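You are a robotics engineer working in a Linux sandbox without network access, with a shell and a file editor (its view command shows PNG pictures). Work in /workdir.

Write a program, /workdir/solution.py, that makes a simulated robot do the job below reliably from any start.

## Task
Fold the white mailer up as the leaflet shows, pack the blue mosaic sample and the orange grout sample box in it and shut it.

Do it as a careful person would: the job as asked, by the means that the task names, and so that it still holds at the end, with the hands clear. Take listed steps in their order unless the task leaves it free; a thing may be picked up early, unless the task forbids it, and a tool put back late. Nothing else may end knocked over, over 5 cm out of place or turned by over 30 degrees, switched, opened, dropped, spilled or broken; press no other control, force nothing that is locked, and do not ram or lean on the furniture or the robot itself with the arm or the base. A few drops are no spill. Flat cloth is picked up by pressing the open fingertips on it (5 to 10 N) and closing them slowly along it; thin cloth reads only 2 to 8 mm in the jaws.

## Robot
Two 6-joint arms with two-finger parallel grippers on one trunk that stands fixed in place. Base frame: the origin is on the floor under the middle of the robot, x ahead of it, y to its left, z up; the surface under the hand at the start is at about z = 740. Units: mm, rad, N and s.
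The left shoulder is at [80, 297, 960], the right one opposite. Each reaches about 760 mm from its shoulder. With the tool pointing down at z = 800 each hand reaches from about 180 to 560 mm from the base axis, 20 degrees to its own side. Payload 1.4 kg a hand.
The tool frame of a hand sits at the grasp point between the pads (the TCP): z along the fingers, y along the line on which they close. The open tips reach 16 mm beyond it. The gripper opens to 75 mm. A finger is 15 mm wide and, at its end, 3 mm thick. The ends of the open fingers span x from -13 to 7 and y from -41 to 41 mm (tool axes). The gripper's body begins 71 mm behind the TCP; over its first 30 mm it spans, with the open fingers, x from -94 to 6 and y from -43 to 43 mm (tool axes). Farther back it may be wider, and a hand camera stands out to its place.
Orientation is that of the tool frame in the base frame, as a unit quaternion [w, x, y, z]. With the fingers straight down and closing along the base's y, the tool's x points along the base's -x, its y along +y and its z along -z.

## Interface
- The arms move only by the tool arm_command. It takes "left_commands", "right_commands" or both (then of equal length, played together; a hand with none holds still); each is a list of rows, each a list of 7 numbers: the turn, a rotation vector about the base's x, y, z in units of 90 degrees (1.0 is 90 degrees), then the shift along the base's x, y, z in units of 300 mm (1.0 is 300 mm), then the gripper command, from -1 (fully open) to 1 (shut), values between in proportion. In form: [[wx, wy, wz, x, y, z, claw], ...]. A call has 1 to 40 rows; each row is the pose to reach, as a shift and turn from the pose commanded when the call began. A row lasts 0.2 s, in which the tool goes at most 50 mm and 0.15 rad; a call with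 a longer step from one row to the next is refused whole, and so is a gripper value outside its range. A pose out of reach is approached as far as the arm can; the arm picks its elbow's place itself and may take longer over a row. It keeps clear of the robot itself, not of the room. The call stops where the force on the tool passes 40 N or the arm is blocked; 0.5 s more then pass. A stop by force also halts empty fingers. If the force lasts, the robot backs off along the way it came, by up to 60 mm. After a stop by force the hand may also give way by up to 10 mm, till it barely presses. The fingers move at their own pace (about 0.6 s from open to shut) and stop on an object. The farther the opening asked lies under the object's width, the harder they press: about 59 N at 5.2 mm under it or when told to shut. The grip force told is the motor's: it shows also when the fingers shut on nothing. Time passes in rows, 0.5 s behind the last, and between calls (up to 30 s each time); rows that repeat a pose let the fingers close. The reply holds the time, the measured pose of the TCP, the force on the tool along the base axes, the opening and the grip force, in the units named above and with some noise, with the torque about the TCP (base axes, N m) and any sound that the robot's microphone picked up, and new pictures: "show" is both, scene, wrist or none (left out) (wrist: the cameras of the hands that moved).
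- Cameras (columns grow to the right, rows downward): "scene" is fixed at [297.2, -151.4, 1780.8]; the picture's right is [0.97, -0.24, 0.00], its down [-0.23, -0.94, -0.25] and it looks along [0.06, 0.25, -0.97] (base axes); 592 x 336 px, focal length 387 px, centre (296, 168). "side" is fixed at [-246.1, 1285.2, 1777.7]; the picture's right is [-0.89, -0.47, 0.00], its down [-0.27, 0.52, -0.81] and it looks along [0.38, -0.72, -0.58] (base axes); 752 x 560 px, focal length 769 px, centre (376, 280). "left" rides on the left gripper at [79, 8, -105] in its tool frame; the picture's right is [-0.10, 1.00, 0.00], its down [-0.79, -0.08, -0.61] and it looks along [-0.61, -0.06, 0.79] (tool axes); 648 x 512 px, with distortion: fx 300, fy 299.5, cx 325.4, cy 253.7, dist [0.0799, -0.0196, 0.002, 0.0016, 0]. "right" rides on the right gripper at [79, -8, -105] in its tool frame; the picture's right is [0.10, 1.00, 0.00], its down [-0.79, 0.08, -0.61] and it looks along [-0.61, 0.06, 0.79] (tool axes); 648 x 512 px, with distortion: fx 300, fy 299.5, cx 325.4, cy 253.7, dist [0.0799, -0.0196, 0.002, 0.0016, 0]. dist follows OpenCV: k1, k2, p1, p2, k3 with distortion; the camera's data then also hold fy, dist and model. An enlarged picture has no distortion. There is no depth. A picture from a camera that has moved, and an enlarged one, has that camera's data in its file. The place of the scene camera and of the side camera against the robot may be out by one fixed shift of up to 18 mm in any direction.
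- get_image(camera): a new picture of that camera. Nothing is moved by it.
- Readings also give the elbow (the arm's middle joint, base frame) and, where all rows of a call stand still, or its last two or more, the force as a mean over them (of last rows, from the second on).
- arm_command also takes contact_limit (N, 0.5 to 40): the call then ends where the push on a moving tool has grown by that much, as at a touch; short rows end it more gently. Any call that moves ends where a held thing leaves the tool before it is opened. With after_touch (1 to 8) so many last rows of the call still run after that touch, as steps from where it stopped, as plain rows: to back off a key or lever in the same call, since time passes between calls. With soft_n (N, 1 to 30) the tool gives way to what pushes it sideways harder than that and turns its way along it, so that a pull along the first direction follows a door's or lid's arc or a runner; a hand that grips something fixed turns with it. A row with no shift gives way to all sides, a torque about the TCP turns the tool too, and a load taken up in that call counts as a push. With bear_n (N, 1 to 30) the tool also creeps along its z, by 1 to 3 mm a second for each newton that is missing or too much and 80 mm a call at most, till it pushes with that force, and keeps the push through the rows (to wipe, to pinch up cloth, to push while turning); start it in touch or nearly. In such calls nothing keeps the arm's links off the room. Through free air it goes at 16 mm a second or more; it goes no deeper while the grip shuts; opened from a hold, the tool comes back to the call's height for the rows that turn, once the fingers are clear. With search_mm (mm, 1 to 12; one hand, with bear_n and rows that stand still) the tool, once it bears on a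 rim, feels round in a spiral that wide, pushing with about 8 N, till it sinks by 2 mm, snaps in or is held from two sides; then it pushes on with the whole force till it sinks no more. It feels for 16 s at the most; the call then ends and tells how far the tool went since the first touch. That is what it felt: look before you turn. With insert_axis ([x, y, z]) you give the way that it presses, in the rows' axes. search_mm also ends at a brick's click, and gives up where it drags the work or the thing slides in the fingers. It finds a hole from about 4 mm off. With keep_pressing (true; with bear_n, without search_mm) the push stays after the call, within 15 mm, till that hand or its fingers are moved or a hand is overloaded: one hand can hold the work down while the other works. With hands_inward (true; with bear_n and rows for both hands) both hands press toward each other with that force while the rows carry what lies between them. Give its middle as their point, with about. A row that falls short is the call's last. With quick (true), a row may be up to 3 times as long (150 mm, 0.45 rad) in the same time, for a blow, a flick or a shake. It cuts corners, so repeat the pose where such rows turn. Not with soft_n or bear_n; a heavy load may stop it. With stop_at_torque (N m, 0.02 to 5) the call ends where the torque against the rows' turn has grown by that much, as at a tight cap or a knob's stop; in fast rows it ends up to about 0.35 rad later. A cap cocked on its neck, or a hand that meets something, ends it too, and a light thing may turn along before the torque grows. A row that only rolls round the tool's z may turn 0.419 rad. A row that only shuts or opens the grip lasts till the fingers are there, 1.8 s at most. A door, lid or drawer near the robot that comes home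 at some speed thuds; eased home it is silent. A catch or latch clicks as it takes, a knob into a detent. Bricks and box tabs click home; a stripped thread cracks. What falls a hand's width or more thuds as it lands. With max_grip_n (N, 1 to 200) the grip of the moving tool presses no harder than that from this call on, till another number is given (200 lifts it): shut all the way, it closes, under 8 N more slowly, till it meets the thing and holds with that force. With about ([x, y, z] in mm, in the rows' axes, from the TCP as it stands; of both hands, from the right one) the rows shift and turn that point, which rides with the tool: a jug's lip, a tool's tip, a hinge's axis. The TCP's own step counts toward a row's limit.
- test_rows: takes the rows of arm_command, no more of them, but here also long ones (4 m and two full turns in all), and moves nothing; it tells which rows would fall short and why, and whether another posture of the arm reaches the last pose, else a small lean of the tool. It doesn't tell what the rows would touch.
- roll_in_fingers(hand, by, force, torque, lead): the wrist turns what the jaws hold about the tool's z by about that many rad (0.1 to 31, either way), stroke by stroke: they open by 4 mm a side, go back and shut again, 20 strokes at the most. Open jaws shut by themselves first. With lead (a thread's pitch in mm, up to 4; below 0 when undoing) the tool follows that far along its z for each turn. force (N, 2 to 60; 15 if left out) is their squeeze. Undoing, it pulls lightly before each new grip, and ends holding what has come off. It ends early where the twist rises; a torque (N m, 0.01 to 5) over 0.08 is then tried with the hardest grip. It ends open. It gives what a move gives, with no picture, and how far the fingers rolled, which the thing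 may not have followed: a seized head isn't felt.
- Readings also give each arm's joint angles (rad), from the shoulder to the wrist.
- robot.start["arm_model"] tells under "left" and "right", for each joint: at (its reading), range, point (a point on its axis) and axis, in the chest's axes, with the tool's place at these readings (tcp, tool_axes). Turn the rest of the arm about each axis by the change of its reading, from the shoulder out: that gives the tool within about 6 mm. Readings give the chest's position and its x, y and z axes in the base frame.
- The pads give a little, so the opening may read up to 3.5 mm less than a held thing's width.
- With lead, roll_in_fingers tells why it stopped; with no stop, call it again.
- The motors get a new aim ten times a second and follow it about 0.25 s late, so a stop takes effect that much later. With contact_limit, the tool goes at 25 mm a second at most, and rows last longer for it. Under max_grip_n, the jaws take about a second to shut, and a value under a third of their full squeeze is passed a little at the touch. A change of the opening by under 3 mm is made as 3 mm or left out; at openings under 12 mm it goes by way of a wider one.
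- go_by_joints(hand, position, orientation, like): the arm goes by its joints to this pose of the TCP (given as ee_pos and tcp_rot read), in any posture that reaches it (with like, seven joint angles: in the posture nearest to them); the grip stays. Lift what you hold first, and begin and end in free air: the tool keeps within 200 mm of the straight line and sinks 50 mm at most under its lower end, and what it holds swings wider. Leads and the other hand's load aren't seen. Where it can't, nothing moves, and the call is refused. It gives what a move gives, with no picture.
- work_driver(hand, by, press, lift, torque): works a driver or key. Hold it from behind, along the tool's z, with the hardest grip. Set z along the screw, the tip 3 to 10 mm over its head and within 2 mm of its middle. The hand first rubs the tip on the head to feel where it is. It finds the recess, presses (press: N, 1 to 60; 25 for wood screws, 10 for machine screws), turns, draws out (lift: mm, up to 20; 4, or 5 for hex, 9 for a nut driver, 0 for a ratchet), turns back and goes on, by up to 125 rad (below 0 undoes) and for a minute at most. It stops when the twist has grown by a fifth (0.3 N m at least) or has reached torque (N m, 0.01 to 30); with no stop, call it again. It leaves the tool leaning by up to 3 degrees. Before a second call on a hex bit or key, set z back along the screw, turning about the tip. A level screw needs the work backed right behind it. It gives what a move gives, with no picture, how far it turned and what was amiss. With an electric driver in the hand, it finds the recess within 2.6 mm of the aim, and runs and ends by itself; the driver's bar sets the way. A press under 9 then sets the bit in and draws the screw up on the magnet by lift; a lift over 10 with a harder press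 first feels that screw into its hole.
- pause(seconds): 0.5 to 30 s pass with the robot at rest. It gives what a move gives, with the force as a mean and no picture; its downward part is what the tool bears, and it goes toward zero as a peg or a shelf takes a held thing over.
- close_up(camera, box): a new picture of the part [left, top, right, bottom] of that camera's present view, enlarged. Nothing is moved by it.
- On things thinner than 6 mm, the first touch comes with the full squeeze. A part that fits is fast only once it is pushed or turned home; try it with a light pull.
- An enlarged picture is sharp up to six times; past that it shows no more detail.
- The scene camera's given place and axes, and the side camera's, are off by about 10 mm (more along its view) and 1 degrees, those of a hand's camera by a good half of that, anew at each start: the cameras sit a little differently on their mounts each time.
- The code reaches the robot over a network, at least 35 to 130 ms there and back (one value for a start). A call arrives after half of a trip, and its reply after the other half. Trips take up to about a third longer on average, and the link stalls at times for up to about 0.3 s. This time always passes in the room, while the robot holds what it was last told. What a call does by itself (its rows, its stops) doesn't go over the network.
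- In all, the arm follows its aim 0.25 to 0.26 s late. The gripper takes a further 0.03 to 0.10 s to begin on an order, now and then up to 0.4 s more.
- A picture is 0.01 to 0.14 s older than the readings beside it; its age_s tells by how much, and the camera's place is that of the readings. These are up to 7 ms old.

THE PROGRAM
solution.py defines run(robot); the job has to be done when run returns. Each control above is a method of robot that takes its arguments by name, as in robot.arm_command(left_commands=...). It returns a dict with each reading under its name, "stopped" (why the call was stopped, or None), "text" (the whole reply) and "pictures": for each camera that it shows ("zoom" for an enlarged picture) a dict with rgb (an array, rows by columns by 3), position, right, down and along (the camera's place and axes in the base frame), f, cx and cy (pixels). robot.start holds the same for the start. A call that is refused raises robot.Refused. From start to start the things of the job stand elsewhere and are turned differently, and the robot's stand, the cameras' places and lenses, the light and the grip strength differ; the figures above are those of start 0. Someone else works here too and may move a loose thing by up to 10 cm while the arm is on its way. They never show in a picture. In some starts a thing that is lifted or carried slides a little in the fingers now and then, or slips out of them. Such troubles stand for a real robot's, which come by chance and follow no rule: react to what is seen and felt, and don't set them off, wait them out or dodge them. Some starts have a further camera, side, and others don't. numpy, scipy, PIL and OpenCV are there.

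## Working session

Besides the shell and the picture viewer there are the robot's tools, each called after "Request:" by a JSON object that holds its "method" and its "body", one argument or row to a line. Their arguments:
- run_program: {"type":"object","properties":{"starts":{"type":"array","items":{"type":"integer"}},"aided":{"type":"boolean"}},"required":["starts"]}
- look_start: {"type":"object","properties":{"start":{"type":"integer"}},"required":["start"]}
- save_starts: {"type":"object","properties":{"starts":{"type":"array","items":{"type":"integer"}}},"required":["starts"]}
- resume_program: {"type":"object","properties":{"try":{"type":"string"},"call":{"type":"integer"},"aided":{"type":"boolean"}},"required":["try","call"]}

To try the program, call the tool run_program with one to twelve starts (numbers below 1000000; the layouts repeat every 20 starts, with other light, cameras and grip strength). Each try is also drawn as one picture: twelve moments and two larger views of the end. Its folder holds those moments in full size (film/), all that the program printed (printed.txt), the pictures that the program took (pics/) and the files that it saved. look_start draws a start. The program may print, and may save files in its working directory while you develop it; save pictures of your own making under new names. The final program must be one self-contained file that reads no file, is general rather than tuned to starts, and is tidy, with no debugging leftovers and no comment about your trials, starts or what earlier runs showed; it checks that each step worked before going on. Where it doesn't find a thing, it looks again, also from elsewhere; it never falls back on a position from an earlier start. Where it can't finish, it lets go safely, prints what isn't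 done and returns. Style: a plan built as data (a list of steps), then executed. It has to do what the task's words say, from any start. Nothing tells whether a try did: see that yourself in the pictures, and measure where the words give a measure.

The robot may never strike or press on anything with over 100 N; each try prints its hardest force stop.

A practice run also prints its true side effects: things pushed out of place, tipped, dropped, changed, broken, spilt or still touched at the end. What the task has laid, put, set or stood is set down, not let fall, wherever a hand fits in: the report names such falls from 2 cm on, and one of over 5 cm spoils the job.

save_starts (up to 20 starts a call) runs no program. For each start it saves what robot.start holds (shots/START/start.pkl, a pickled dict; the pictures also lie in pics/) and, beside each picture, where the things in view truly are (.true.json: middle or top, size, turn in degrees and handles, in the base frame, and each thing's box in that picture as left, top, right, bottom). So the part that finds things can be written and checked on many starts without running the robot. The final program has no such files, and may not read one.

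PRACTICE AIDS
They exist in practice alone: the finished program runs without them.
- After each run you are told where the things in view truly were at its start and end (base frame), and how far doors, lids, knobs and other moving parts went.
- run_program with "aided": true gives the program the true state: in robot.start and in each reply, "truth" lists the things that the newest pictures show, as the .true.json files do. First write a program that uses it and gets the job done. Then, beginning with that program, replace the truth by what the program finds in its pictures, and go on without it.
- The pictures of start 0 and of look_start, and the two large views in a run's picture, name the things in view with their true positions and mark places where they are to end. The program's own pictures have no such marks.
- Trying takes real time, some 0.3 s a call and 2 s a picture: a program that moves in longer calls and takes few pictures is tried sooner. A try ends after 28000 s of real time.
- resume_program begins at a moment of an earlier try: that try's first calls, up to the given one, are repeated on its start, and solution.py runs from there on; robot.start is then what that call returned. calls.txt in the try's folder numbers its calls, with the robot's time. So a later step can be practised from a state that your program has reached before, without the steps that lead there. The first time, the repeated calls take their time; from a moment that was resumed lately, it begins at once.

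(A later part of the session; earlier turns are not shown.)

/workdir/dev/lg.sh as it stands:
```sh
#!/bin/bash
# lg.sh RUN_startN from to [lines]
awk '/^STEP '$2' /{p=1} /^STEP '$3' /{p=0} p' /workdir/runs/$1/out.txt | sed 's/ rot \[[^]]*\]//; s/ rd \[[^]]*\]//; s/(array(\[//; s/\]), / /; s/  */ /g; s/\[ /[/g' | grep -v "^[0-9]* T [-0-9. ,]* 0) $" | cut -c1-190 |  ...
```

```bash
cd /workdir/dev; cat core.py rig.py job.py
```

```text
import math
import re
from collections import namedtuple
from contextlib import suppress
from itertools import product
import numpy as np
import cv2
from scipy.ndimage import map_coordinates
from scipy.spatial.distance import cdist
from scipy.spatial.transform import Rotation

# ---------------------------------------------------------------- geometry

def vec(*a):
    return np.array(a, float)


def unit(v):
    v = np.asarray(v, float)
    return v / np.linalg.norm(v)


def cross(a, b):
    return vec(a[1] * b[2] - a[2] * b[1], a[2] * b[0] - a[0] * b[2], a[0] * b[1] - a[1] * b[0])


def rot(w):
    return cv2.Rodrigues(np.asarray(w, float))[0]


def rotvec(R):
    return Rotation.from_matrix(R).as_rotvec()


def rx(deg):
    return rot([math.radians(deg), 0, 0])


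def ry(deg):
    return rot([0, math.radians(deg), 0])


def rz(deg):
    return rot([0, 0, math.radians(deg)])


def sind(deg):
    return math.sin(math.radians(deg))


def cosd(deg):
    return math.cos(math.radians(deg))


def frame(z, x):
    """Tool axes with the fingers along z and the camera's side toward x."""
    z = unit(z)
    x = unit(np.asarray(x, float) - z * np.dot(x, z))
    return np.column_stack([x, cross(z, x), z])


# ---------------------------------------------------------------- the arms

TIP = 16.0
TABLE = 740.0
SHOULDER = {"left": vec(60, 300, 960), "right": vec(60, -300, 960)}
Q_MIN = vec(-2.58, -1.535, 0.40, -1.535, -1.535, -2.059)
Q_MAX = vec(2.58, 2.059, 3.054, 1.535, 1.535, 2.059)
FLANGE = np.array([[0, 0, 1.0], [0, 1, 0], [-1, 0, 0]])
STIFFNESS = vec(80, 80, 80, 10, 10, 10)
DEAD_BAND = vec(0.0045, 0.014, 0.011, 0.009, 0.009, 0.007)
SAG = vec(0, -0.003, 0, -0.002, -0.001, 0)


def chain(side, q):
    """Fingertip, tool axes, and each joint's point and axis."""
    R = rot([0, 0, q[0]])
    across = R[:, 1]
    shoulder = SHOULDER[side] + 20 * R[:, 0]
    elbow = shoulder + R @ rot([0, q[1], 0]) @ vec(0, 0, 264)
    wrist = elbow + R @ rot([0, q[1] + q[2] - math.pi / 2, 0]) @ vec(245, 0, 60)
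    R = R @ rot([0, q[1] + q[2] + q[3] - math.pi / 2, 0])
    centre, yaw_axis = wrist + 74 * R[:, 0], R[:, 2]
    R = R @ rot([0, 0, q[4]]) @ rot([q[5], 0, 0]) @ FLANGE
    points = np.array([SHOULDER[side], shoulder, elbow, wrist, centre, centre])
    axes = np.array([vec(0, 0, 1), across, across, across, yaw_axis, R[:, 2]])
    return centre + R @ vec(44, 0, 166.3 + TIP), R, points, axes


def solve(side, tip, R):
    """Joint angles that put the fingertip there, or None."""
    w = tip - R @ vec(44, 0, 166.3 + TIP) - SHOULDER[side]
    q1 = math.atan2(w[1], w[0])
    local = rot([0, 0, -q1]) @ R
    q5 = math.asin(np.clip(local[1, 2], -1, 1))
    pitch = math.atan2(-local[2, 2], local[0, 2])
    r, h = math.hypot(w[0], w[1]) - 20 - 74 * math.cos(pitch), w[2] + 74 * math.sin(pitch)
    fore = math.hypot(245, 60)
    c = (r * r + h * h - 264 ** 2 - fore ** 2) / (2 * 264 * fore)
    if abs(c) > 1:
        return None
    bend = math.acos(c)
    q2 = math.atan2(r, h) - math.atan2(fore * math.sin(bend), 264 + fore * math.cos(bend))
    q3 = bend + math.atan2(60, 245)
    q4 = (pitch - q2 - q3 + 1.5 * math.pi) % (2 * math.pi) - math.pi
    roll = (rot([0, pitch, 0]) @ rot([0, 0, q5])).T @ local @ FLANGE.T
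    return vec(q1, q2, q3, q4, q5, math.atan2(roll[2, 1], roll[1, 1]))


def slack(q):
    """How far (rad) a posture is from the nearest joint limit."""
    return -9.0 if q is None else min((q - Q_MIN).min(), (Q_MAX - q).min())


def jacobian(side, q):
    tip, _, points, axes = chain(side, q)
    return np.vstack([np.cross(axes, tip - points).T, axes.T])


def gravity_torque(side, q):
    tip, R, P, A = chain(side, q)
    centres = np.array([(P[1] + P[2]) / 2, (P[2] + P[3]) / 2, (P[3] + P[4]) / 2, P[4], tip + R @ vec(-40, 0, -100)])
    weights = vec(1.47, 0.98, 0.47, 0.4, 0.72) * 9.81e-3
    torque = np.zeros(6)
    for j in range(1, 6):
        arm = weights[j - 1:] @ (centres[j - 1:] - P[j])
        torque[j] = arm[0] * A[j][1] - arm[1] * A[j][0]
    return torque


# ---------------------------------------------------------------- the hands

WIDE = 75.0
ERROR_PRIOR = vec(*[0] * 12, 0.6e-3, 1e-3, 10e-3, 3e-3, 0, 0, 0, 0, -0.006)
ERROR_SIGMA = vec(0.02, 0.02, 0.02, 0.05, 0.05, 0.06, 6, 6, 6, 0.008, 0.008, 0.008,
                  0.5e-3, 1e-3, 3e-3, 3e-3, 2, 2, 1.5, 0.003, 0.003)
PLAY = vec(0.0025, 0.0006, 0, 0, 0.0012, 0.001)
FLEX = vec(0.06, 0.06, 0.07, 0.08, 0.06, 0.06)


def lead_for(side, q, push):
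    """How far the joints' aim has to lie ahead for that push."""
    return jacobian(side, q).T @ push / 1000 * (1 + FLEX) / STIFFNESS


def rows_between(side, q0, q1):
    """How many rows a straight way in the joints needs."""
    fastest = 0
    poses = [chain(side, q0 + (q1 - q0) * t)[:2] for t in np.linspace(0, 1, 9 if np.abs(q1 - q0).max() > 0.1 else 2)]
    for (p0, R0), (p1, R1) in zip(poses, poses[1:]):
        shift = np.linalg.norm(p1 - p0 - TIP * (R1 - R0)[:, 2])
        fastest = max(fastest, shift / 44, np.linalg.norm(rotvec(R1 @ R0.T)) / 0.135)
    return max(1, math.ceil(fastest * (len(poses) - 1)))


class Hand:
    """One arm: its readings, what it was last told, and how its readings err."""

    def __init__(self, side, start):
        self.side = side
        self.error = ERROR_PRIOR.copy()
        self.read(start)
        self.aim = self.q.copy()
        self.way = np.zeros(6)
        self.jaws = min(self.gap, WIDE)
        self.push = np.zeros(6)
        self.goal = self.pose()
        self.pic, (tip, R, _, _) = start["pictures"][side], chain(side, self.q)
        self.mount = R.T @ (self.pic["position"] - tip), R.T @ axes_of(self.pic)

    def read(self, reply):
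        j, s = reply[self.side + "_joint angles"], (-1 if self.side == "left" else 1)
        q = vec(s * j[0], j[1], j[3], j[4], -s * (j[5] - math.pi / 2), s * j[6])
        self.q = q
        self.gap = reply[self.side + "_finger_gap"]
        self.grip = reply[self.side + "_grip_force"]
        self.force = np.array(reply[self.side + "_ft_force"], float)

    def drift(self, q, error):
        return error[:6] + vec(0, *error[12:16], 0) * gravity_torque(self.side, q)

    def model(self, q, give, error):
        """True fingertip pose for these motor angles."""
        tip, R, _, _ = chain(self.side, q + self.drift(q, error) - give)
        tilt, foot = rot([*error[19:21], 0]), SHOULDER[self.side]
        return foot + error[16:19] + tilt @ (tip - foot), tilt @ R

    def lean(self):
        """How far the links trail their motors, by play and by bending under a push."""
        lag = self.aim - self.q
        return PLAY * np.tanh(lag / 0.003) + FLEX * (lag - np.clip(lag, SAG - DEAD_BAND, SAG + DEAD_BAND))

    def pose(self):
        return self.model(self.q, self.lean(), self.error)

    def felt(self):
        """The force with which the fingertip pushes, as the joints' lag shows it."""
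        A = jacobian(self.side, self.q)[:3].T / 1000 / (STIFFNESS * DEAD_BAND)[:, None]
        return np.linalg.solve(A.T @ A + 0.01 * np.eye(3), A.T @ ((self.aim - self.q - SAG) / DEAD_BAND))

    def is_free(self):
        return not self.push.any() and (self.grip < 2 or self.gap < 0.8)

    def lens(self, error):
        return self.mount[0] + error[6:9], rot(error[9:12]) @ self.mount[1]

    def camera(self):
        (tip, R), (p, C) = self.pose(), self.lens(self.error)
        return tip + R @ p, R @ C

    def posture(self, tip, R):
        """Motor angles for a true fingertip pose, or None."""
        tilt, foot = rot([*self.error[19:21], 0]), SHOULDER[self.side]
        q = solve(self.side, foot + tilt.T @ (tip - foot - self.error[16:19]), tilt.T @ R)
        return None if q is None else q - self.drift(q, self.error)

    def rows(self, aims):
        """Rows of an arm command for a list of (joint aim, jaws)."""
        (p0, R0, _, _), rows = chain(self.side, self.aim), []
        for q, jaws in aims:
            p, R, _, _ = chain(self.side, q)
            shift = p - p0 - TIP * (R - R0)[:, 2]
            rows.append(np.r_[rotvec(R @ R0.T) / (math.pi / 2), shift / 300, np.clip(1 - 2 * jaws / WIDE, -1, 1)].tolist())
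        return rows


class Trouble(Exception):
    """Something did not go as meant."""


class Halt(Trouble):
    """A move was cut off."""


class Rig:
    """Both hands, moved along true fingertip paths in spite of soft, sticky joints."""

    def __init__(self, robot):
        self.robot = robot
        self.reply, self.clicks = robot.start, 0
        self.hands = {side: Hand(side, robot.start) for side in SHOULDER}

    def call(self, name, **args):
        try:
            self.reply = getattr(self.robot, name)(**args)
        except self.robot.Refused as refusal:
            raise Trouble("a call was refused: %s" % refusal)
        self.clicks += sum(line.count("click") for line in self.reply["text"].splitlines() if line.startswith("heard"))
        if "left_ee_pos" in self.reply:
            for hand in self.hands.values():
                hand.read(self.reply)
        return self.reply

    def steady(self):
        """Gives both arms their present pose as their aim; a stop leaves the robot with aims that it does not tell."""
        for side, hand in self.hands.items():
            hand.aim = hand.q.copy()
            position, orientation, like = (list(self.reply[side + key]) for key in ("_ee_pos", "_tcp_rot", "_joint angles"))
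            with suppress(Trouble):
                self.call("go_by_joints", hand=side, position=position, orientation=orientation, like=like)

    def send(self, aims, tries=5, **options):
        """Plays lists of (joint aim, jaws), one for each moving hand; a row that falls short or card that slides off does not end them."""
        count = max(len(a) for a in aims.values())
        aims = {s: a + [a[-1]] * (count - len(a)) for s, a in aims.items()}
        steps = {s: [] for s in aims}
        last = {s: self.hands[s].aim for s in aims}
        for k in range(count):
            parts = max(rows_between(s, last[s], a[k][0]) for s, a in aims.items())
            for s, a in aims.items():
                steps[s] += [(last[s] + (a[k][0] - last[s]) * (i + 1) / parts, a[k][1]) for i in range(parts)]
                last[s] = a[k][0]
        total = len(next(iter(steps.values())))
        for first in range(0, total, 40):
            args = {s + "_commands": self.hands[s].rows(a[first:first + 40]) for s, a in steps.items()}
            reply = self.call("arm_command", **args, **(options if first + 40 >= total else {}))
            halted = reply["stopped"] or next((line for line in reply["text"].splitlines() if "short by" in line), None)
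            for s, a in steps.items():
                self.hands[s].aim, self.hands[s].jaws = a[first:first + 40][-1]
            if halted:
                bearing = {s: [(hand.aim, hand.jaws)] for s, hand in self.hands.items() if s not in steps and hand.push.any()}
                self.steady()
                if bearing and tries:
                    self.send(bearing, 0)
                short, row = "short by" in halted, re.search(r"row (\d+)", halted)
                if tries and (short or "left the tool" in halted):
                    done = min(first + int(row[1]) - (not short), total - 1) if row else first
                    return self.send({s: a[done:] for s, a in steps.items()}, tries - 1, **options)
                if short and all(np.linalg.norm(self.hands[s].pose()[0] - self.hands[s].goal[0]) < 25 for s in steps):
                    return
                for s in steps:
                    self.hands[s].goal, self.hands[s].push = self.hands[s].pose(), np.zeros(6)
                raise Halt(halted)

    def aims_along(self, side, stops, step=30.0, turn=7.0):
        """Joint aims through stops (tip, axes, jaws, push); None keeps the last value."""
        hand = self.hands[side]
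        (tip0, R0), jaws, push0 = hand.goal, hand.jaws, hand.push
        q0, out = hand.q, []
        for stop in stops:
            tip, R, jaws, push = [b if a is None else a for a, b in zip([*stop, None, None, None], (tip0, R0, jaws, push0))]
            push, w = np.r_[push, 0, 0, 0, 0, 0][:6], rotvec(R @ R0.T)
            n = max(1, math.ceil(np.linalg.norm(tip - tip0) / step), math.ceil(math.degrees(np.linalg.norm(w)) / turn),
                    math.ceil(np.linalg.norm((push - push0)[:3]) / 4))
            for t in np.arange(1, n + 1) / n:
                q = hand.posture(tip0 + t * (tip - tip0), rot(t * w) @ R0)
                if slack(q) < 0:
                    raise Trouble("the %s hand cannot reach %s" % (side, np.round(tip)))
                hand.way = np.clip(hand.way + (q - q0) / 0.0015, -1, 1)
                free = q + SAG + (DEAD_BAND + PLAY) * hand.way
                lead = lead_for(side, q, push0 + t * (push - push0))
                out.append((np.clip(off_trunk(side, free + lead, jaws, min(27, 15 + 200 * np.abs(lead).max())), Q_MIN, Q_MAX), jaws))
                q0 = q
            tip0, R0, push0 = tip, R, push
        hand.goal, hand.push = (tip0, R0), push0
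        return out

    def move(self, paths, step=30.0, turn=7.0, rest=1, **options):
        aims = {s: self.aims_along(s, stops, step, turn) for s, stops in paths.items()}
        self.send({s: a + [a[-1]] * rest for s, a in aims.items()}, **options)

    def swing(self, side, postures, jaws=None, **options):
        """Goes by the joints through these postures, in free air."""
        hand, aims = self.hands[side], []
        for q0, q in zip([hand.q, *postures], postures):
            hand.way = np.clip((q - q0) / 0.0015, -1, 1)
            aims.append((q + SAG + DEAD_BAND * hand.way, hand.jaws if jaws is None else jaws))
        hand.goal, hand.push = hand.model(postures[-1], PLAY * hand.way, hand.error), np.zeros(6)
        self.send({side: aims + aims[-1:]}, **options)

    def settle(self, *sides, within=1.2, tries=3):
        """Trims the aim of free hands till their tips stand at the goal."""
        for _ in range(tries):
            aims = {}
            for s in sides:
                hand = self.hands[s]
                if np.linalg.norm(hand.pose()[0] - hand.goal[0]) < within:
                    continue
                miss = hand.posture(*hand.goal) - hand.posture(*hand.pose())
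                way = np.sign(miss) * (np.abs(miss) * np.linalg.norm(jacobian(s, hand.q)[:3], axis=0) > 0.4)
                lead = way * np.maximum(way * (hand.aim - hand.q), 0.8 * DEAD_BAND + way * SAG)
                hand.way = np.where(way == 0, hand.way, way)
                aims[s] = [(np.clip(np.where(way == 0, hand.aim, hand.q + miss + lead), Q_MIN, Q_MAX), hand.jaws)] * 2
            if not aims:
                return
            self.send(aims)

    def track(self, side, stops, most=8.0, **options):
        """Goes through the stops one by one, and pushes harder, by most newtons at most, where the tip falls behind."""
        hand, extra = self.hands[side], np.zeros(6)
        for tip, R, jaws, push in stops:
            self.move({side: [(tip, R, jaws, np.r_[push, 0, 0, 0][:6] + extra)]}, **{"rest": 0, **options})
            J = jacobian(side, hand.q)[:3]
            extra[:3] += np.linalg.solve(J / STIFFNESS @ J.T / 1000 + 0.8 * np.eye(3), hand.goal[0] - hand.pose()[0])
            extra *= most / max(most, np.linalg.norm(extra))
            self.peek("track %s" % np.round(extra[:3], 1), side)  #dev

    def anchor(self, side):
        """Takes the place where the hand stands as its goal."""
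        hand = self.hands[side]
        hand.goal, hand.way = hand.pose(), np.zeros(6)

    def touch(self, side, way, far, force=5.0, step=1.5):
        """Feels along way till the tip meets something; returns whether it did."""
        hand = self.hands[side]
        start, R = hand.goal
        for k in range(1, int(far / step) + 1):
            before = hand.pose()[0]
            self.move({side: [(start + way * step * k, R)]}, rest=0)
            if k > 1 and hand.felt() @ way > force and (hand.pose()[0] - before) @ way < 0.5 * step:
                self.anchor(side)
                return True
        return False


# ---------------------------------------------------------------- moving among the things

OTHER = {"left": "right", "right": "left"}
SIGN = {"left": 1, "right": -1, "back": 1, "front": -1}
PARK = {"left": vec(0.9, -0.1, 1.5, 1.3, 0, 0), "right": vec(-0.9, -0.1, 1.5, 1.3, 0, 0)}
DEPTH = np.r_[-FINGER[:, 2], -FINGER[:, 2], np.full(len(PALM) + 18, 200.0)]
NO_PUSH = np.zeros(6)


def wrench(*loads):
    """The push of forces that act at offsets from the middle of the fingertips."""
    return np.r_[sum(f for _, f in loads), sum(cross(r, f) for r, f in loads)]


class Mover(Rig):
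    """The robot with what it knows of the things on the table and of what its hands hold."""

    def __init__(self, robot):
        super().__init__(robot)
        self.mailer, self.samples, self.leaflet, self.board = Mailer((370, 130, 0)), {}, math.inf, None
        self.held = self.flap_hold = self.load = None
        self.dice = np.random.default_rng(0)

    def balls(self, side, q=None, jaws=None):
        hand = self.hands[side]
        q = hand.q if q is None else q
        return arm_balls(side, q + hand.drift(q, hand.error), hand.gap if jaws is None else jaws)

    def rooms(self, side, q, jaws, frames, other, touching=()):
        """The room that each ball of an arm has to each thing."""
        balls = self.balls(side, q, jaws)
        P, r = balls[:, :3], balls[:, 3]
        rooms = {"table": P[:, 2] - TABLE - r,
                 "trunk": trunk_room(balls),
                 "leaflet": (self.leaflet - P[:, 0]) * 0.8 + (P[:, 2] - TABLE) * 0.6 - r}
        if self.board is not None:
            rooms["samples"] = block_distance(P, self.board - (90, 70, 50), self.board + (90, 70, 0)) - r
        if other is not None:
            rooms["other arm"] = (cdist(P, other[:, :3]) - other[:, 3]).min(1) - r - 15
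        rooms.update({name: panel_distance(name, frame_, P) - r for name, frame_ in frames.items()})
        return {name: room + 1000 * (DEPTH < 200) if name in touching else room for name, room in rooms.items()}

    def margin(self, side, tip, R, jaws, mailer, touching=(), other=None):
        """How safely a hand can work in this pose, in mm; parts near the fingertips need less room."""
        q = self.hands[side].posture(tip, R)
        if slack(q) < 0:
            return -100 + 100 * max(slack(q), -1), "reach"
        scale, deep = np.clip(80 / DEPTH, 1, 4), DEPTH > 12
        rooms = self.rooms(side, q, jaws, mailer.frames(), other, touching)
        bend = math.pi + math.atan2(60, 245) - q[2], q[2] - 0.6
        return min((100 * min(slack(q), *bend), "reach"), *(((room * scale)[deep].min(), name) for name, room in rooms.items()))

    def choose(self, side, options, poses, touching=(), enough=18):
        """The first option whose poses (tip, axes, jaws, mailer) leave enough room, else the roomiest."""
        best, other = (-1e9, None, None), self.balls(OTHER[side])
        for option in options:
            worst = (1e9, None)
            for pose in poses(*option):
                worst = min(worst, self.margin(side, *pose, touching, other))
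                if worst[0] <= best[0]:
                    break
            if worst[0] > best[0]:
                best = (*worst, option)
            if best[0] >= enough:
                break
        if best[0] < -6:
            raise Trouble("the %s hand has no room to work (%s)" % (side, best[1]))
        self.chosen = best  #dev
        return best[2]

    def route(self, side, goal, jaws):
        """Postures that lead to the goal through free air."""
        hand, frames, other = self.hands[side], self.mailer.frames(), self.balls(OTHER[side])
        reach = vec(450, 450, 400, 260, 190, 110)

        def room(q):
            return min(r.min() for r in self.rooms(side, q, jaws, frames, other).values())

        def length(a, b):
            return np.linalg.norm((b - a) * reach)

        ends = [(q, room(q) - 2) for q in (hand.q, goal)]

        def free(a, b, wanted):
            t, total = 0.0, length(a, b) + 1e-6
            while t < 1:
                q = a + t * (b - a)
                spare = room(q) - min(wanted, *(r + 0.03 * length(q, end) for end, r in ends))
                if spare < 0:
                    return False
                t += max(8, 0.8 * spare) / total
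            return True

        for wanted in (28, 18, 10):
            if free(hand.q, goal, wanted):
                return [goal]
            shares, spreads = self.dice.uniform(-0.1, 1.1, (260, 1)), self.dice.uniform(0.1, 0.7, (260, 1))
            vias = hand.q + shares * (goal - hand.q) + spreads * (self.dice.normal(size=(260, 6)) * 0.6 + (0, -0.4, -0.5, 0, 0, 0))
            vias = sorted(np.clip(vias, Q_MIN + 0.15, Q_MAX - 0.15), key=lambda q: length(hand.q, q) + length(q, goal))
            firsts, lasts = [], []
            for q in (q for q in vias if q[2] > 0.7 and room(q) > wanted):
                first, last = free(hand.q, q, wanted), free(q, goal, wanted)
                if first and last:
                    return [q, goal]
                for way in [[q, b] for b in lasts[:6] if first] + [[a, q] for a in firsts[:6] if last]:
                    if free(*way, wanted):
                        return way + [goal]
                firsts, lasts = firsts + [q] * first, lasts + [q] * last
        raise Trouble("the %s hand finds no free way" % side)

    def fly(self, side, tip, R, jaws, **options):
        q = self.hands[side].posture(tip, R)
        if slack(q) < 0:
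            raise Trouble("the %s hand cannot reach %s" % (side, np.round(tip)))
        self.swing(side, self.route(side, q, max(jaws, self.hands[side].gap)), jaws, **options)
        self.hands[side].goal = tip, R

    def is_parked(self, side):
        return np.abs(self.hands[side].q - PARK[side]).max() < 0.1

    def park(self, side):
        if not self.is_parked(side):
            self.swing(side, self.route(side, PARK[side], self.hands[side].gap))

    def go(self, side, *stops, **options):
        self.move({side: stops}, **options)

    def wait(self, seconds):
        self.call("pause", seconds=seconds)

    def let_go(self, side, jaws, back):
        """Opens the jaws where they stand and draws the hand back by that vector."""
        self.anchor(side)
        self.go(side, (None, None, jaws, NO_PUSH), rest=2)
        hand = self.hands[side]
        tip, R = hand.goal
        ends = [(tip + back, rot(share * cross(R[:, 2], DOWN)) @ R) for share in (0, 0.15, 0.3, 0.5)]
        self.go(side, next((end for end in ends if slack(hand.posture(*end)) > 0.03), (tip + back / 3, R)), step=20, rest=0)

    def withdraw(self, side):
        """Takes the hand off whatever it touches and parks it; a sample in it is set down first."""
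        hand = self.hands[side]
        if self.load and self.load[0] == side and not hand.is_free():
            self.anchor(side)
            self.touch(side, DOWN, 150, step=3)
        rooms = self.rooms(side, hand.q, hand.gap, self.mailer.frames(), None)
        if not hand.is_free() or min(room.min() for room in rooms.values()) < 15:
            self.let_go(side, min(hand.gap + 14 * (hand.gap > 0.8), WIDE), 70 * unit(0.5 * UP - hand.pose()[1][:, 2]))
        self.forget(side)
        self.park(side)

    def forget(self, side):
        """Notes that this hand holds nothing any more."""
        self.held, self.flap_hold, self.load = (None if hold and hold[0] == side else hold for hold in (self.held, self.flap_hold, self.load))

    def carry(self, side, name, pose=None):
        """Notes how the hand holds a wall, so that its readings tell where the mailer is."""
        (tip, R), (F, t) = pose or self.hands[side].pose(), self.mailer.frames()[name]
        self.held = side, name, R.T @ F, R.T @ (t - tip)

    def feel(self):
        """Updates the mailer's place from the hand that holds it."""
        side, name, F, t = self.held
        tip, R = self.hands[side].pose()
        _, point, way, _ = PANELS[name]
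        F, t, hinge, along = R @ F, tip + R @ t, vec(*point, 1.5), cross(UP, vec(*way, 0))
        heading = math.degrees(math.atan2(cross(along, F @ along)[2], along @ F @ along))
        place = vec(*(F @ hinge + t - rz(heading) @ hinge)[:2], heading)
        angle = Crease(Mailer(place), name).angle_of(F @ vec(*way, 0))
        self.mailer = self.mailer.but({name: angle} if name == "front" else {}, place=place)
        return self.mailer

    def holding(self, mailer, press=0.0):
        """The holding hand's stop for that state of the mailer, bearing on the wall's foot with press, or with less near the trunk."""
        side, name, F0, t0 = self.held
        (F, t), crease = mailer.frames()[name], Crease(mailer, name)
        R = F @ F0.T
        tip = t - R @ t0
        spring = np.r_[0, 0, 0, cross(crease.out, UP) * crease.stiffness * 40 * (name == "front")]
        q, bearing = self.hands[side].posture(tip, R), wrench((crease.at(0.7 * crease.locate(tip)[0], 0) - tip, DOWN))
        while press > 3 and slack(q) > 0 and trunk_room(arm_balls(side, q + lead_for(side, q, press * bearing + spring), 0)).min() < 0:
            press -= 1.5
        return tip, R, None, press * bearing + spring
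```

```bash
cd /workdir/dev; cat eyes.py plan.py dev3.py
```

```text
# ---------------------------------------------------------------- looking

class Bench(Mover):
    """Keeps what is known of the things up to date from the pictures."""

    def __init__(self, robot):
        super().__init__(robot)
        self.cameras = {name: pic for name, pic in robot.start["pictures"].items() if name not in SHOULDER}
        self.corrections, self.attempt = {}, 0

    def covers(self, own=None):
        return np.vstack([cover(s, h.q + h.drift(h.q, h.error), h.gap, 2 if s == own else 7) for s, h in self.hands.items()])

    def view(self, name, pic):
        """A picture just taken by that camera, as a view."""
        if name in SHOULDER:
            return View(pic, *self.hands[name].camera(), self.covers(name), 1.2)
        shift, turn = self.corrections.get(name, (0, np.eye(3)))
        return View(pic, pic["position"] + shift, turn @ axes_of(pic), self.covers(), 2 if name in self.corrections else 4, dark_parts(pic))

    def wrist_view(self, side):
        return self.view(side, self.call("get_image", camera=side)["pictures"][side])

    def fixed_view(self, name, point, span):
        """An enlarged view that takes in so many mm round the point."""
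        whole = self.view(name, self.cameras[name])
        half = whole.size / 2 * min(1, whole.pic["f"] * span / np.linalg.norm(point - whole.eye) / whole.size.min())
        middle = np.clip(whole.pixels(point), half, whole.size - half)
        box = [int(v) for v in (*(middle - half), *(middle + half))]
        return self.view(name, self.call("close_up", camera=name, box=box)["pictures"]["zoom"])

    def vantage(self, side, target, rate, far=265):
        """Takes a free hand to where its camera has the view of the target that rate(view) likes best."""
        hand, other, options = self.hands[side], self.balls(OTHER[side]), []
        offset, lens = hand.lens(hand.error)
        for around, slant, roll, share in self.dice.uniform((0, 0, 0, 0.85), (360, 45, 360, 1.15), (600, 4)):
            way = rz(around) @ ry(slant) @ UP
            eye, R = target + way * far * share, frame(-way, (cosd(roll), sind(roll), 0)) @ ry(14.5)
            tip = eye - R @ offset
            if len(options) < 25 and R[2, 2] < -0.6 and self.margin(side, tip, R, hand.gap, self.mailer, (), other)[0] > 22:
                q = hand.posture(tip, R)
                balls = np.vstack([cover(side, q + hand.drift(q, hand.error), hand.gap, 2), other])
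                options.append((rate(View(hand.pic, eye, R @ lens, balls, 1.2)), tip, R))
        if not options:
            raise Trouble("the %s hand finds no place to look from" % side)
        self.fly(side, *max(options, key=lambda option: option[0])[1:], hand.gap)
        return self.wrist_view(side)

    def inspect(self, side, fit, limits):
        """A view from where the doubts that are too great shrink most."""
        def rate(view):
            _, _, _, J = BLANK.leverage(view, fit.state)
            information = fit.information + BLANK.information(view, J, np.full(len(J), 0.3))[0]
            return -(np.diag(np.linalg.inv(information)) / limits ** 2).sum()

        return self.vantage(side, mailer_of(fit.state).at(15, 0, 60), rate)

    def look(self, expect=(), moved=4.0, visits=(0, 2), rivals=()):
        """Finds the mailer anew; expect holds the likely angles of the creases that were just worked, rivals other such sets.

        A free hand goes to look from nearby while the pictures leave a doubt; visits are the least and the most times for that."""
        known = self.feel() if self.held else self.mailer
        doubted = [name for name in expect if not name.endswith("top")]
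        limits = vec(2.5, 2.5, 1, *[4.5 if name in doubted else math.inf for name in NAMES[1:]])
        free = sorted((side for side, hand in self.hands.items() if hand.is_free()), key=self.is_parked)
        views = [self.fixed_view(name, self.mailer.at(40, 0, 70), 480) for name in self.corrections]
        views += [self.wrist_view(side) for side in free + ([self.load[0]] if self.load else []) if not self.is_parked(side)]
        for visit in range(visits[1] + 1):
            fit = max((BLANK.explain(views, state_of(known.but(angles)), moved, doubted) for angles in (expect, *rivals)), key=lambda fit: fit.merit)
            if not free or visit == visits[1] or (visit >= visits[0] and fit.seen(least=40) and (fit.doubt < limits).all()):
                break
            views.append(self.inspect(free[0], fit, limits))
        self.looked(views, state_of(known.but(expect)), moved, expect, fit)  #dev
        self.mailer = mailer_of(fit.state) if fit.seen(least=25) else known.but(expect)
        if self.held:
            (tip, R), level = self.hands[self.held[0]].pose(), self.holding(known)[:2]
            lifted = tip[2] > level[0][2] + 5 or np.linalg.norm(rotvec(R @ level[1].T)) > 0.1
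            self.carry(*self.held[:2], level if lifted else None)
        elif free and visits[1] and not fit.seen(least=25):
            raise Trouble("the mailer is not seen")

    def approach(self, side, tip, R, jaws, **options):
        """Flies to a pose by the mailer and makes sure that it still lies where it was."""
        self.fly(side, tip, R, jaws, **options)
        if not self.held:
            before = self.mailer.place
            self.look(visits=(0, 0))
            if np.linalg.norm((self.mailer.place - before) * (1, 1, 2)) > 12:
                raise Trouble("the mailer has been moved")

    def seek_sample(self, side, name, middle):
        """Seeks a sample round that point, and then farther off."""
        kind = SAMPLES[name]
        kind.screen = self.mailer
        for shift in (0, 0, -150, 150):
            target = middle + vec(0, shift, 0)
            views = [self.vantage(side, target, lambda view: -np.linalg.norm((view.eye - target)[:2]), 340)]
            fit = kind.search(views + [self.fixed_view(camera, target, 450) for camera in self.corrections], target)
            self.spotted(name, views, target, fit)  #dev
            if fit.seen(least=45, share=0.6):
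                self.samples[name] = fit.state
                return
        raise Trouble("the %s is not seen" % name)

    def spot_sample(self, side, name, prior, rise=1.5):
        """Where the hand's camera shows a sample that should be near the prior, and within rise mm of its height; or None."""
        kind, view = SAMPLES[name], self.wrist_view(side)
        kind.screen = self.mailer
        fit = kind.fit([view], prior, 15, 8, rise)
        self.spotted(name, [view], prior, fit)  #dev
        return fit.state if fit.seen(least=18, share=0.5) else None


# ---------------------------------------------------------------- getting to know the scene

def blank_in(view, near, moved):
    """Where the flat blank seems to lie in this view; or None."""
    fit = BLANK.fit([view], state_of(Mailer(near)), moved)
    return fit.state[:3] if fit.seen(least=60, share=0.5) else None


def has_moved(view, place):
    """Whether the view shows the flat blank clearly elsewhere."""
    near = BLANK.fit([view], state_of(Mailer(place)), 1)
    far = near if near.seen(share=0.6) else BLANK.fit([view], state_of(Mailer(place)), 45)
    return far.seen(least=40, share=0.5) and far.merit > near.merit + 15 and np.abs(far.state[:3] - place).max() > 4


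def find_blank(bench):
    """Seeks the blank with the fixed cameras, then with the hands' cameras."""
    middle = bench.mailer.at(0, 0, 0)
    for name in [*bench.cameras, *SHOULDER]:
        if name in SHOULDER:
            view = bench.vantage(name, middle, lambda view: -np.linalg.norm((view.eye - middle)[:2]), 380)
            bench.park(name)
        else:
            view = bench.fixed_view(name, middle, 900)
        place = blank_in(view, bench.mailer.place, 90)
        if place is not None:
            return place
    raise Trouble("the flat mailer is not seen")


def pose_over_blank(bench, side):
    """A pose, chosen by chance, from which the hand's camera sees much of the blank."""
    mailer, (offset, lens) = bench.mailer, bench.hands[side].mount
    for x, y, z, pitch, lean, roll in bench.dice.uniform((-90, -130, 65, -40, -35, -100), (90, 130, 125, 25, 35, 100), (3000, 6)):
        tip = mailer.at(x, y, z)
        bearing = math.degrees(math.atan2(*(tip - SHOULDER[side])[1::-1]))
        R = rz(bearing) @ ry(pitch) @ rx(lean) @ rz(roll) @ frame(DOWN, (-1, 0, 0))
        eye, along = tip + R @ offset, R @ lens[:, 2]
        hit = mailer.locate(eye + along * (TABLE - eye[2]) / along[2])
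        if along[2] < -0.65 and abs(hit[1]) < 150 and -90 < hit[0] < 200 and bench.margin(side, tip, R, WIDE, mailer)[0] > 15:
            return tip, R
    raise Trouble("the %s hand cannot get over the blank" % side)


def calibrate(bench, _):
    """Finds the blank and learns from its outline how the arms' readings and the cameras' places err."""
    bench.steady()
    for side in SHOULDER:
        bench.park(side)
    first = find_blank(bench)
    bench.mailer, bench.corrections = Mailer(first), {}
    if math.isinf(bench.leaflet):
        bench.leaflet = max(bench.mailer.at(319, y, 0)[0] for y in (-80, 80))
    shots, watched = {}, blank_in(bench.fixed_view("scene", bench.mailer.at(90, 0, 0), 620), first, 20)
    for side in ("right", "left"):
        for _ in range(20):
            bench.fly(side, *pose_over_blank(bench, side), WIDE)
            if watched is not None and has_moved(bench.fixed_view("scene", bench.mailer.at(90, 0, 0), 620), watched):
                raise Trouble("the blank has been moved")
            view = bench.wrist_view(side)
            view.doubt = 8
            seeming = BLANK.home_in([view], state_of(bench.mailer), 60 if len(shots.get(side, ())) < 3 else 20, 8)
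            shot = shot_of(bench.hands[side], view.pic, seeming)
            if shot:
                shots.setdefault(side, []).append(shot)
                bench.mailer = Mailer(adjust(bench, shots, bench.mailer.place))
            bench.shot(side, shot)  #dev
            if len(shots.get(side, ())) == 8:
                break
        else:
            raise Trouble("the %s camera does not see the blank" % side)
        bench.park(side)
    bench.leaflet += bench.mailer.place[0] - first[0]
    for name in bench.cameras:
        view = bench.fixed_view(name, bench.mailer.at(90, 0, 0), 620)
        seeming = blank_in(view, bench.mailer.place, 25)
        if seeming is not None:
            bench.corrections[name] = correction(view.pic, seeming, bench.mailer.place)
    bench.look()


def find_samples(bench, side):
    for name in SAMPLES:
        bench.seek_sample(side, name, vec(380, 190 * SIGN[side], TABLE + 10))
    bench.board = np.mean([state[[0, 1, 3]] for state in bench.samples.values()], 0) + 20 * UP


# ---------------------------------------------------------------- the plan

# hold: the hand that steadies the mailer during the step, and how it takes hold again should it have lost it.
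Step = namedtuple("Step", "text hand action args hold", defaults=((), None))
BY_FRONT, BY_SIDE, BY_PIN = ("right", take_wall), ("left", take_side), ("left", pin_wall)
BLUE, ORANGE = SAMPLES

# Places are (x, y, heading) of the mailer's floor, chosen so that the hands reach what comes next.
PLAN = [
    Step("find the flat mailer", "left", calibrate),
    Step("find the samples", "right", find_samples),
    Step("lift a back ear", "left", pinch_ear, ("back",)),
    Step("raise the back wall", "left", raise_wall, ("back", 56, (459, 256, -13))),
    Step("crease the back wall", "right", bend_back_wall),
    Step("lift a front ear", "left", pinch_ear, ("front",)),
    Step("raise the front wall", "left", raise_wall, ("front", 42, (400, 235, 10))),
    Step("hold the front wall upright", "right", take_wall, ((400, 225, 0),)),
    Step("fold the left back ear in", "left", fold_ear, ("back",), BY_FRONT),
    Step("fold the left front ear in", "left", fold_ear, ("front",), BY_FRONT),
    Step("stand the back wall upright", "left", stand_back_wall, (), BY_FRONT),
    Step("fold and lock the left side", "left", fold_side, (), BY_FRONT),
    Step("hold the left side", "left", hold_side),
    Step("turn the right ears to the right hand", "left", slide, ((395, 255, -2),), BY_SIDE),
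    Step("fold the right back ear in", "right", fold_ear, ("back",), BY_SIDE),
    Step("fold the right front ear in", "right", fold_ear, ("front",), BY_SIDE),
    Step("turn the right side to the right hand", "left", slide, ((400, 235, 17),), BY_SIDE),
    Step("fold and lock the right side", "right", fold_side, (), BY_SIDE),
    Step("let go of the right side", "right", release),
    Step("slide the mailer to the samples", "left", slide, ((376, 98, 14),), BY_SIDE),
    Step("let go of the left side", "left", release),
    Step("pack the " + BLUE, "right", pack, (BLUE,)),
    Step("pack the " + ORANGE, "right", pack, (ORANGE,)),
    Step("hold the left side", "left", take_side),
    Step("bring the tuck flap within reach", "left", slide, ((400, 215, 10),), BY_SIDE),
    Step("lean the left hand clear of the flap", "left", lean_back, (), BY_SIDE),
    Step("fold the tuck flap", "right", fold_flap, (), BY_SIDE),
    Step("bring the wings within reach", "left", slide, ((374, 100, 5),), BY_SIDE),
    Step("steady the lid from the right", "right", take_flap, (), BY_SIDE),
    Step("let go of the left side", "left", release),
    Step("fold the left wing", "left", fold_wing, (), ("right", take_flap)),
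    Step("steady the lid from the left", "left", take_flap),
    Step("fold the right wing", "right", fold_wing, (), ("left", take_flap)),
    Step("let go of the lid", "left", leave_flap),
    Step("hold the mailer down", "left", pin_wall),
    Step("lead the wings in", "right", tip_lid, (), BY_PIN),
    Step("tuck the flap in and shut the lid", "right", shut_lid, (), BY_PIN),
]
ATTEMPTS = 4


def recover(bench, step):
    """After a trouble: frees the working hand, unless it still carries something, lays a held mailer flat and looks how things stand."""
    hand = bench.hands[step.hand]
    if hand.gap > 1 and not hand.is_free() and (bench.load or step.hold and step.hold[0] == step.hand):
        bench.anchor(step.hand)
    else:
        bench.withdraw(step.hand)
    if bench.held and bench.hands[bench.held[0]].gap > 1:
        bench.go(bench.held[0], bench.holding(bench.feel(), PIN), step=8, turn=3)
    if bench.corrections:
        bench.look(moved=10)


def prepare(bench, step):
    """Sees that the mailer is held as the step needs it and that an idle hand is out of the way."""
    if step.hold:
        side, take = step.hold
        if bench.hands[side].is_free() or (bench.hands[side].gap < 1 and take is not pin_wall):
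            for each in SHOULDER:
                bench.withdraw(each)
            bench.look(moved=10)
            take(bench, side)
    if bench.hands[OTHER[step.hand]].is_free():
        bench.park(OTHER[step.hand])


def perform(bench, step):
    """Tries a step a few times; returns whether it worked."""
    for bench.attempt in range(ATTEMPTS):
        try:
            if bench.attempt:
                recover(bench, step)
            prepare(bench, step)
            step.action(bench, step.hand, *step.args)
            return True
        except Trouble as trouble:
            print("%s: %s" % (step.text, trouble))
    return False


def run(robot):
    bench, left = Bench(robot), list(PLAN)
    try:
        while left and perform(bench, left[0]):
            del left[0]
    finally:
        for side in sorted(SHOULDER, key=lambda side: not bench.hands[side].is_free()):
            with suppress(Trouble):
                bench.withdraw(side)
        print("Not done: " + "; ".join(step.text for step in left) if left else "The mailer is folded, packed and shut.")


import pickle, base64, zlib, builtins, traceback, time
np.set_printoptions(precision=1,suppress=True,linewidth=190)
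def print(*a,**k):
    with open('out.txt','a') as f: builtins.print(*a,file=f)
KEYS={'front wall':'front','back wall':'back','lid':'lid','tuck flap':'flap','lid flap':'flap','flap':'flap'}
for _s in('left','right'): KEYS.update({_s+' front ear':_s+' front ear',_s+' back ear':_s+' back ear',_s+' outer wall':_s+' outer',_s+' wall top':_s+' top',_s+' inner wall':_s+' inner',_s+' lid wing':_s+' wing'})
def abbr(k): return ''.join(w[0] for w in k.split()).upper()+('l' if k=='flap' else '')
def jpg(pic): return {**pic,'rgb':cv2.imencode('.png',pic['rgb'])[1]}
class Dev(Bench):
    n=0; verbose=False; bias=None; k=0
    def call(s,name,**a):
        r=Rig.call(s,name,**a); s.n+=1; s.now=r.get('t') or getattr(s,'now',0)
        if name in('arm_command','pause'):
            s.T={}
            odd=[l[:150] for l in r['text'].split('\n') if l and not l.startswith(('left_','right_','t:','chest','left joints','right joints','stops so far'))]
            if odd: print('TEXT',s.n,odd)
        s.T={**getattr(s,'T',{}),**{t['name']:t for t in r.get('truth',[])}}
        return r
    def send(s,aims,*a,**k):
        Bench.send(s,aims,*a,**k)
        if s.k in TRACE:
            for side in aims: s.note('trace lag %s'%np.round((s.hands[side].aim-s.hands[side].q)*1000).astype(int).tolist(),side)
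    def go(s,side,*stops,**k):
        if not(CHUNK and s.k in TRACE and len(stops)>6): return Bench.go(s,side,*stops,**k)
        for i in range(0,len(stops),CHUNK): Bench.go(s,side,*stops[i:i+CHUNK],**{**k,'rest':0}); s.truth('',['scene'])
    def choose(s,side,*a,**k):
        o=Bench.choose(s,side,*a,**k); print('   choose',side,'%.0f'%s.chosen[0],s.chosen[1:]); return o
    def note(s,tag,side):
        x=s.hands[side]; p,R=x.pose(); B=rz(s.mailer.place[2])
        print(s.n,'  ',tag,side[0],'tip',B.T@(p-s.mailer.at(0,0,0)),'err',B.T@(p-x.goal[0]),'rot',np.degrees(B.T@rotvec(R@x.goal[1].T)),'F',B.T@x.felt(),'rd',B.T@x.force,'gap',x.gap,'grip',x.grip)
    def peek(s,tag,side):
        if s.verbose: s.note(tag,side); s.truth('',['scene'])
    def true(s):
        T=getattr(s,'T',{}); ang={KEYS.get(n[13:],n):t['now'] for n,t in T.items() if 'now' in t and n[13:] in KEYS}; m=T.get('white mailer')
        if not m: return None,ang
        place=vec(*m['centre'][:2],m['yaw']+90)
        if s.bias is None and s.corrections: s.bias=s.mailer.place-place; s.pivot=place[:2].copy(); print('BIAS',s.bias)
        if s.bias is None: return place,ang
        return vec(*s.toframe(vec(*place[:2],0))[:2],place[2]+s.bias[2]),ang
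    def toframe(s,p):
        o=vec(*s.pivot,0); return o+vec(*s.bias[:2],0)+rz(s.bias[2])@(vec(*p)-o)
    def truth(s,tag='',cams=None):
        if 'MOCK' in globals() or 'truth' not in s.reply and 'truth' not in s.robot.start: return
        s.fixed_view('scene',s.mailer.at(30,0,70),430); place,ang=s.true(); m=s.T.get('white mailer')
        was=getattr(s,'was',{}); print(s.n,'   T',tag,'' if place is None else (place-s.mailer.place,m['tilt']),' '.join('%s=%.1f'%(abbr(k),v) for k,v in sorted(ang.items()) if abs(v-was.get(k,0))>1.5)); s.was={**was,**ang}
    def looked(s,views,prior,moved,expect,fit):
        place,ang=s.true(); m=mailer_of(fit.state); was=getattr(s,'was',{})
        print(s.n,'t=%.0f look'%s.now,len(views),'%d/%d'%(fit.found.sum(),fit.sought.sum()),m.place,'err',None if place is None else m.place-place,'dbt %.1f'%fit.doubt[:2].max(),
              ' '.join('%s=%.0f(%s)'%(abbr(k),m.angles[k],'%.0f'%ang[k] if k in ang else '?')+('~%.0f'%fit.doubt[slot(k)] if k in expect else '') for k in NAMES[1:] if k in expect or abs(m.angles[k]-ang.get(k,m.angles[k]))>3.5 or abs(m.angles[k]-prior[slot(k)])>5))
        s.was={**was,**ang}; s.dump('look',views,prior=prior,moved=moved,expect=dict(expect),state=fit.state,true=(place,ang))
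    def dump(s,tag,views,**d):
        pickle.dump(dict(views=[(jpg(v.pic),v.eye,v.axes,np.column_stack([v.centres+v.eye,v.radii]),v.doubt) for v in views],mailer=state_of(s.mailer),**d),open('%s_%03d.pkl'%(tag,s.n),'wb'))
    def spotted(s,name,views,prior,fit):
        t=s.T.get(name); e=None
        if t and s.bias is not None: p=s.toframe(t['centre']); e=vec(*(fit.state[:2]-p[:2]),(fit.state[2]-t['yaw']-s.bias[2]+90)%180-90,fit.state[3]-p[2]+SAMPLES[name].size[2]/2)
        print(s.n,'   spot',name[:4],'%d/%d'%(fit.found.sum(),fit.sought.sum()),fit.state,'err',e,t and t['tilt']); s.dump('spot',views,name=name,prior=prior,state=fit.state,err=e)
    def shot(s,side,shot):
        if not shot: print(s.n,'no shot',side)
    def save(s):
        d={k:v for k,v in s.__dict__.items() if k not in('robot','reply','hands','T','mailer','cameras')}; blank=lambda p:{**p,'rgb':p['rgb'].shape}
        d['load']=s.load and (s.load[0],vars(s.load[1]))
        d['hands']={h:{**x.__dict__,'pic':blank(x.pic)} for h,x in s.hands.items()}; d['mailer']=state_of(s.mailer); d['cameras']={k:blank(v) for k,v in s.cameras.items()}
        pickle.dump(d,open('state_%02d.pkl'%s.k,'wb'))
def restore(robot,d):
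    g=Dev.__new__(Dev); g.__dict__.update(d); g.robot=robot; g.reply=robot.start; g.mailer=mailer_of(d['mailer']); full=lambda p:{**p,'rgb':np.zeros(p['rgb'],np.uint8)}
    if g.load: x=Grasp(0,0); vars(x).update(g.load[1]); g.load=g.load[0],x
    g.cameras={k:full(v) for k,v in d['cameras'].items()}; g.hands={}
    for h,v in d['hands'].items():
        x=Hand.__new__(Hand); x.__dict__.update(v); x.pic=full(x.pic); g.hands[h]=x
    return g
UNTIL=99; VERBOSE=TRACE=(); CHUNK=0
def run(robot):
    if 'STATE' in globals():
        g=restore(robot,pickle.loads(zlib.decompress(base64.b64decode(STATE))))
        if 'MOCK' not in globals():
            was={h:x.q for h,x in g.hands.items()}; g.wait(0.5)
            off=max(np.abs(x.q-was[h]).max() for h,x in g.hands.items()); print('resume off %.3f'%off); assert off<0.04
    else: g=Dev(robot)
    try:
        while g.k<min(len(PLAN),UNTIL):
            g.save(); print('STEP',g.k,PLAN[g.k].text,'call',g.n); g.verbose=g.k in VERBOSE
            if not perform(g,PLAN[g.k]): print('FAILED',g.k); break
            if g.k==0 and 'MOCK' not in globals(): print('misfit',*['%.2f'%x.misfit for x in g.hands.values()],{k:(v[0],np.degrees(rotvec(v[1]))) for k,v in g.corrections.items()},'leaflet %.0f'%g.leaflet)
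            g.k+=1
        if g.k==UNTIL: g.save()
        if g.k<UNTIL:
            for side in sorted(SHOULDER,key=lambda side: not g.hands[side].is_free()): g.withdraw(side)
            g.truth('end'); print('END',g.k,'t=%.0f'%g.now,'cpu %.0f'%time.process_time())
    except Exception as e: print(traceback.format_exc()[-700:])
```

```bash
cd /workdir/dev; ./lg.sh 083_start47 2 4 80 | cut -c1-260; echo; ./lg.sh 083_start53 2 4 40 | cut -c1-260
```

```text
STEP 2 lift a back ear call 68
 choose left 31 ('trunk', (0, 1))
73 t=96 look 3 371/408 [241.3 244.1 7.2] err [0.8 -0.1 -0. ] dbt 0.9 
85 squeeze l tip [89.8 132.2 2.5] err [-0.8 0.8 -1. ] F [0.5 -3.1 -19.6] gap 60.1 grip 4.4
86 rolled l tip [89.2 125.6 21.4] err [-0.8 -1.5 0.8] F [1.2 -4.8 -16.8] gap 58.7 grip 0.1
92 t=123 look 3 370/400 [240.7 246.6 7.3] err [0.1 1.4 0.1] dbt 0.9 LBE=16(16)~1
STEP 3 raise the back wall call 92
 choose left 20 ('reach', (10, 1))
96 t=127 look 3 411/459 [240.1 244.9 7.3] err [-0.4 -0.3 0.1] dbt 0.9 
104 edge grip l tip [97. 128.2 4.7] err [0.5 1.2 0.5] F [-0.3 -0.2 -2. ] gap 54.7 grip 46.8
TEXT 105 ['stopped in row 22 (left hand): the force on the tool passed its limit at 41 N (the readings are from after the stop); the commanded pose is now the me']
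raise the back wall: stopped in row 22 (left hand): the force on the tool passed its limit at 41 N (the readings are from after the stop); the commanded pose is now the measured one
112 t=150 look 2 303/325 [229. 244. 4.4] err [0.4 -0.1 0.2] dbt 1.5 
 choose left 20 ('reach', (10, 1))
116 t=155 look 3 403/453 [227.9 242.9 4.4] err [-0.6 -1.3 0.2] dbt 0.9 
126 edge grip l tip [97.4 127.2 4.4] err [0.9 0.2 -0.9] F [-0.3 -0.4 -0.5] gap 54.7 grip 47.3
TEXT 127 ['stopped in row 22 (left hand): the force on the tool passed its limit at 43 N (the readings are from after the stop); the commanded pose is now the me']
raise the back wall: stopped in row 22 (left hand): the force on the tool passed its limit at 43 N (the readings are from after the stop); the commanded pose is now the measured one
134 t=180 look 2 295/321 [222.5 243.1 2.7] err [-0.1 -0.1 0.5] dbt 1.5 
 choose left 20 ('table', (10, 1))
138 t=185 look 3 398/454 [222. 242.4 2.7] err [-0.6 -0.8 0.5] dbt 0.9 
148 edge grip l tip [95.6 126.5 4.7] err [-0.9 -0.5 0.1] F [-0.4 0. -0.9] gap 54.7 grip 46.7
TEXT 149 ['stopped in row 22 (left hand): the force on the tool passed its limit at 43 N (the readings are from after the stop); the commanded pose is now the me']
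raise the back wall: stopped in row 22 (left hand): the force on the tool passed its limit at 43 N (the readings are from after the stop); the commanded pose is now the measured one
156 t=211 look 2 283/308 [209.6 241.1 1.7] err [1. 0. 0.6] dbt 1.5 
 choose left 18 ('table', (10, 1))
160 t=216 look 3 383/440 [208.7 240. 1.8] err [0.1 -1.1 0.6] dbt 0.9 
169 edge grip l tip [96.6 126.5 4.2] err [0.1 -0.5 -0.5] F [-0.2 0.2 -3.1] gap 54.7 grip 46.9
TEXT 170 ['stopped in row 23 (left hand): the force on the tool passed its limit at 44 N (the readings are from after the stop); the commanded pose is now the me']
raise the back wall: stopped in row 23 (left hand): the force on the tool passed its limit at 44 N (the readings are from after the stop); the commanded pose is now the measured one
FAILED 3
176 T end -12.1, 1.1, -0.6 0) 
END 3 t=240 cpu 19

STEP 2 lift a back ear call 85
 choose left 29 ('table', (0, 1))
90 t=121 look 3 386/419 [273.7 186.1 16.5] err [1.1 1.7 0. ] dbt 0.9 
101 squeeze l tip [90.3 129.2 4.9] err [-0.7 -0.1 0.9] F [0.7 -2.9 -23. ] gap 61.9 grip 13.2
102 rolled l tip [90. 123.8 24.8] err [-0.4 -0.2 1.2] F [1.7 -5.2 -17.6] gap 60.2 grip 2.9
108 t=147 look 3 336/371 [272.8 187.5 16.5] err [0.2 2.1 0.1] dbt 0.9 LBE=17(17)~0
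STEP 3 raise the back wall call 108
 choose left 16 ('table', (-10, -1))
112 t=151 look 3 406/446 [271.9 187.4 16.6] err [-0.7 2. 0.1] dbt 0.9 
118 edge grip l tip [98.9 126.2 5.1] err [2.4 -0.8 -0.1] F [-0.2 -0.3 -1.5] gap 54.9 grip 45.1
TEXT 119 ['stopped in row 26 (left hand): the force on the tool passed its limit at 43 N (the readings are from after the stop); the commanded pose is now the me']
raise the back wall: stopped in row 26 (left hand): the force on the tool passed its limit at 43 N (the readings are from after the stop); the commanded pose is now the measured one
126 t=170 look 2 355/414 [276.7 200.1 0.2] err [-0.3 0.9 0.8] dbt 1.5 
 choose left 16 ('table', (-10, -1))
130 t=173 look 3 410/457 [277. 202.3 0.2] err [0. 3. 0.8] dbt 0.9 
141 edge grip l tip [96.1 127.6 5.4] err [-0.4 0.6 0.3] F [0.6 -0.2 -1.7] gap 55.2 grip 45.5
145 raised l tip [287. 158.6 30.1] err [0. -0.2 -0.6] F [-0.2 1.4 -1. ] gap 54.9 grip 43.8
147 t=197 look 2 331/405 [457.8 255.4 -13.4] err [-0.7 1.9 0.2] dbt 1.4 B=59(59)~1
```

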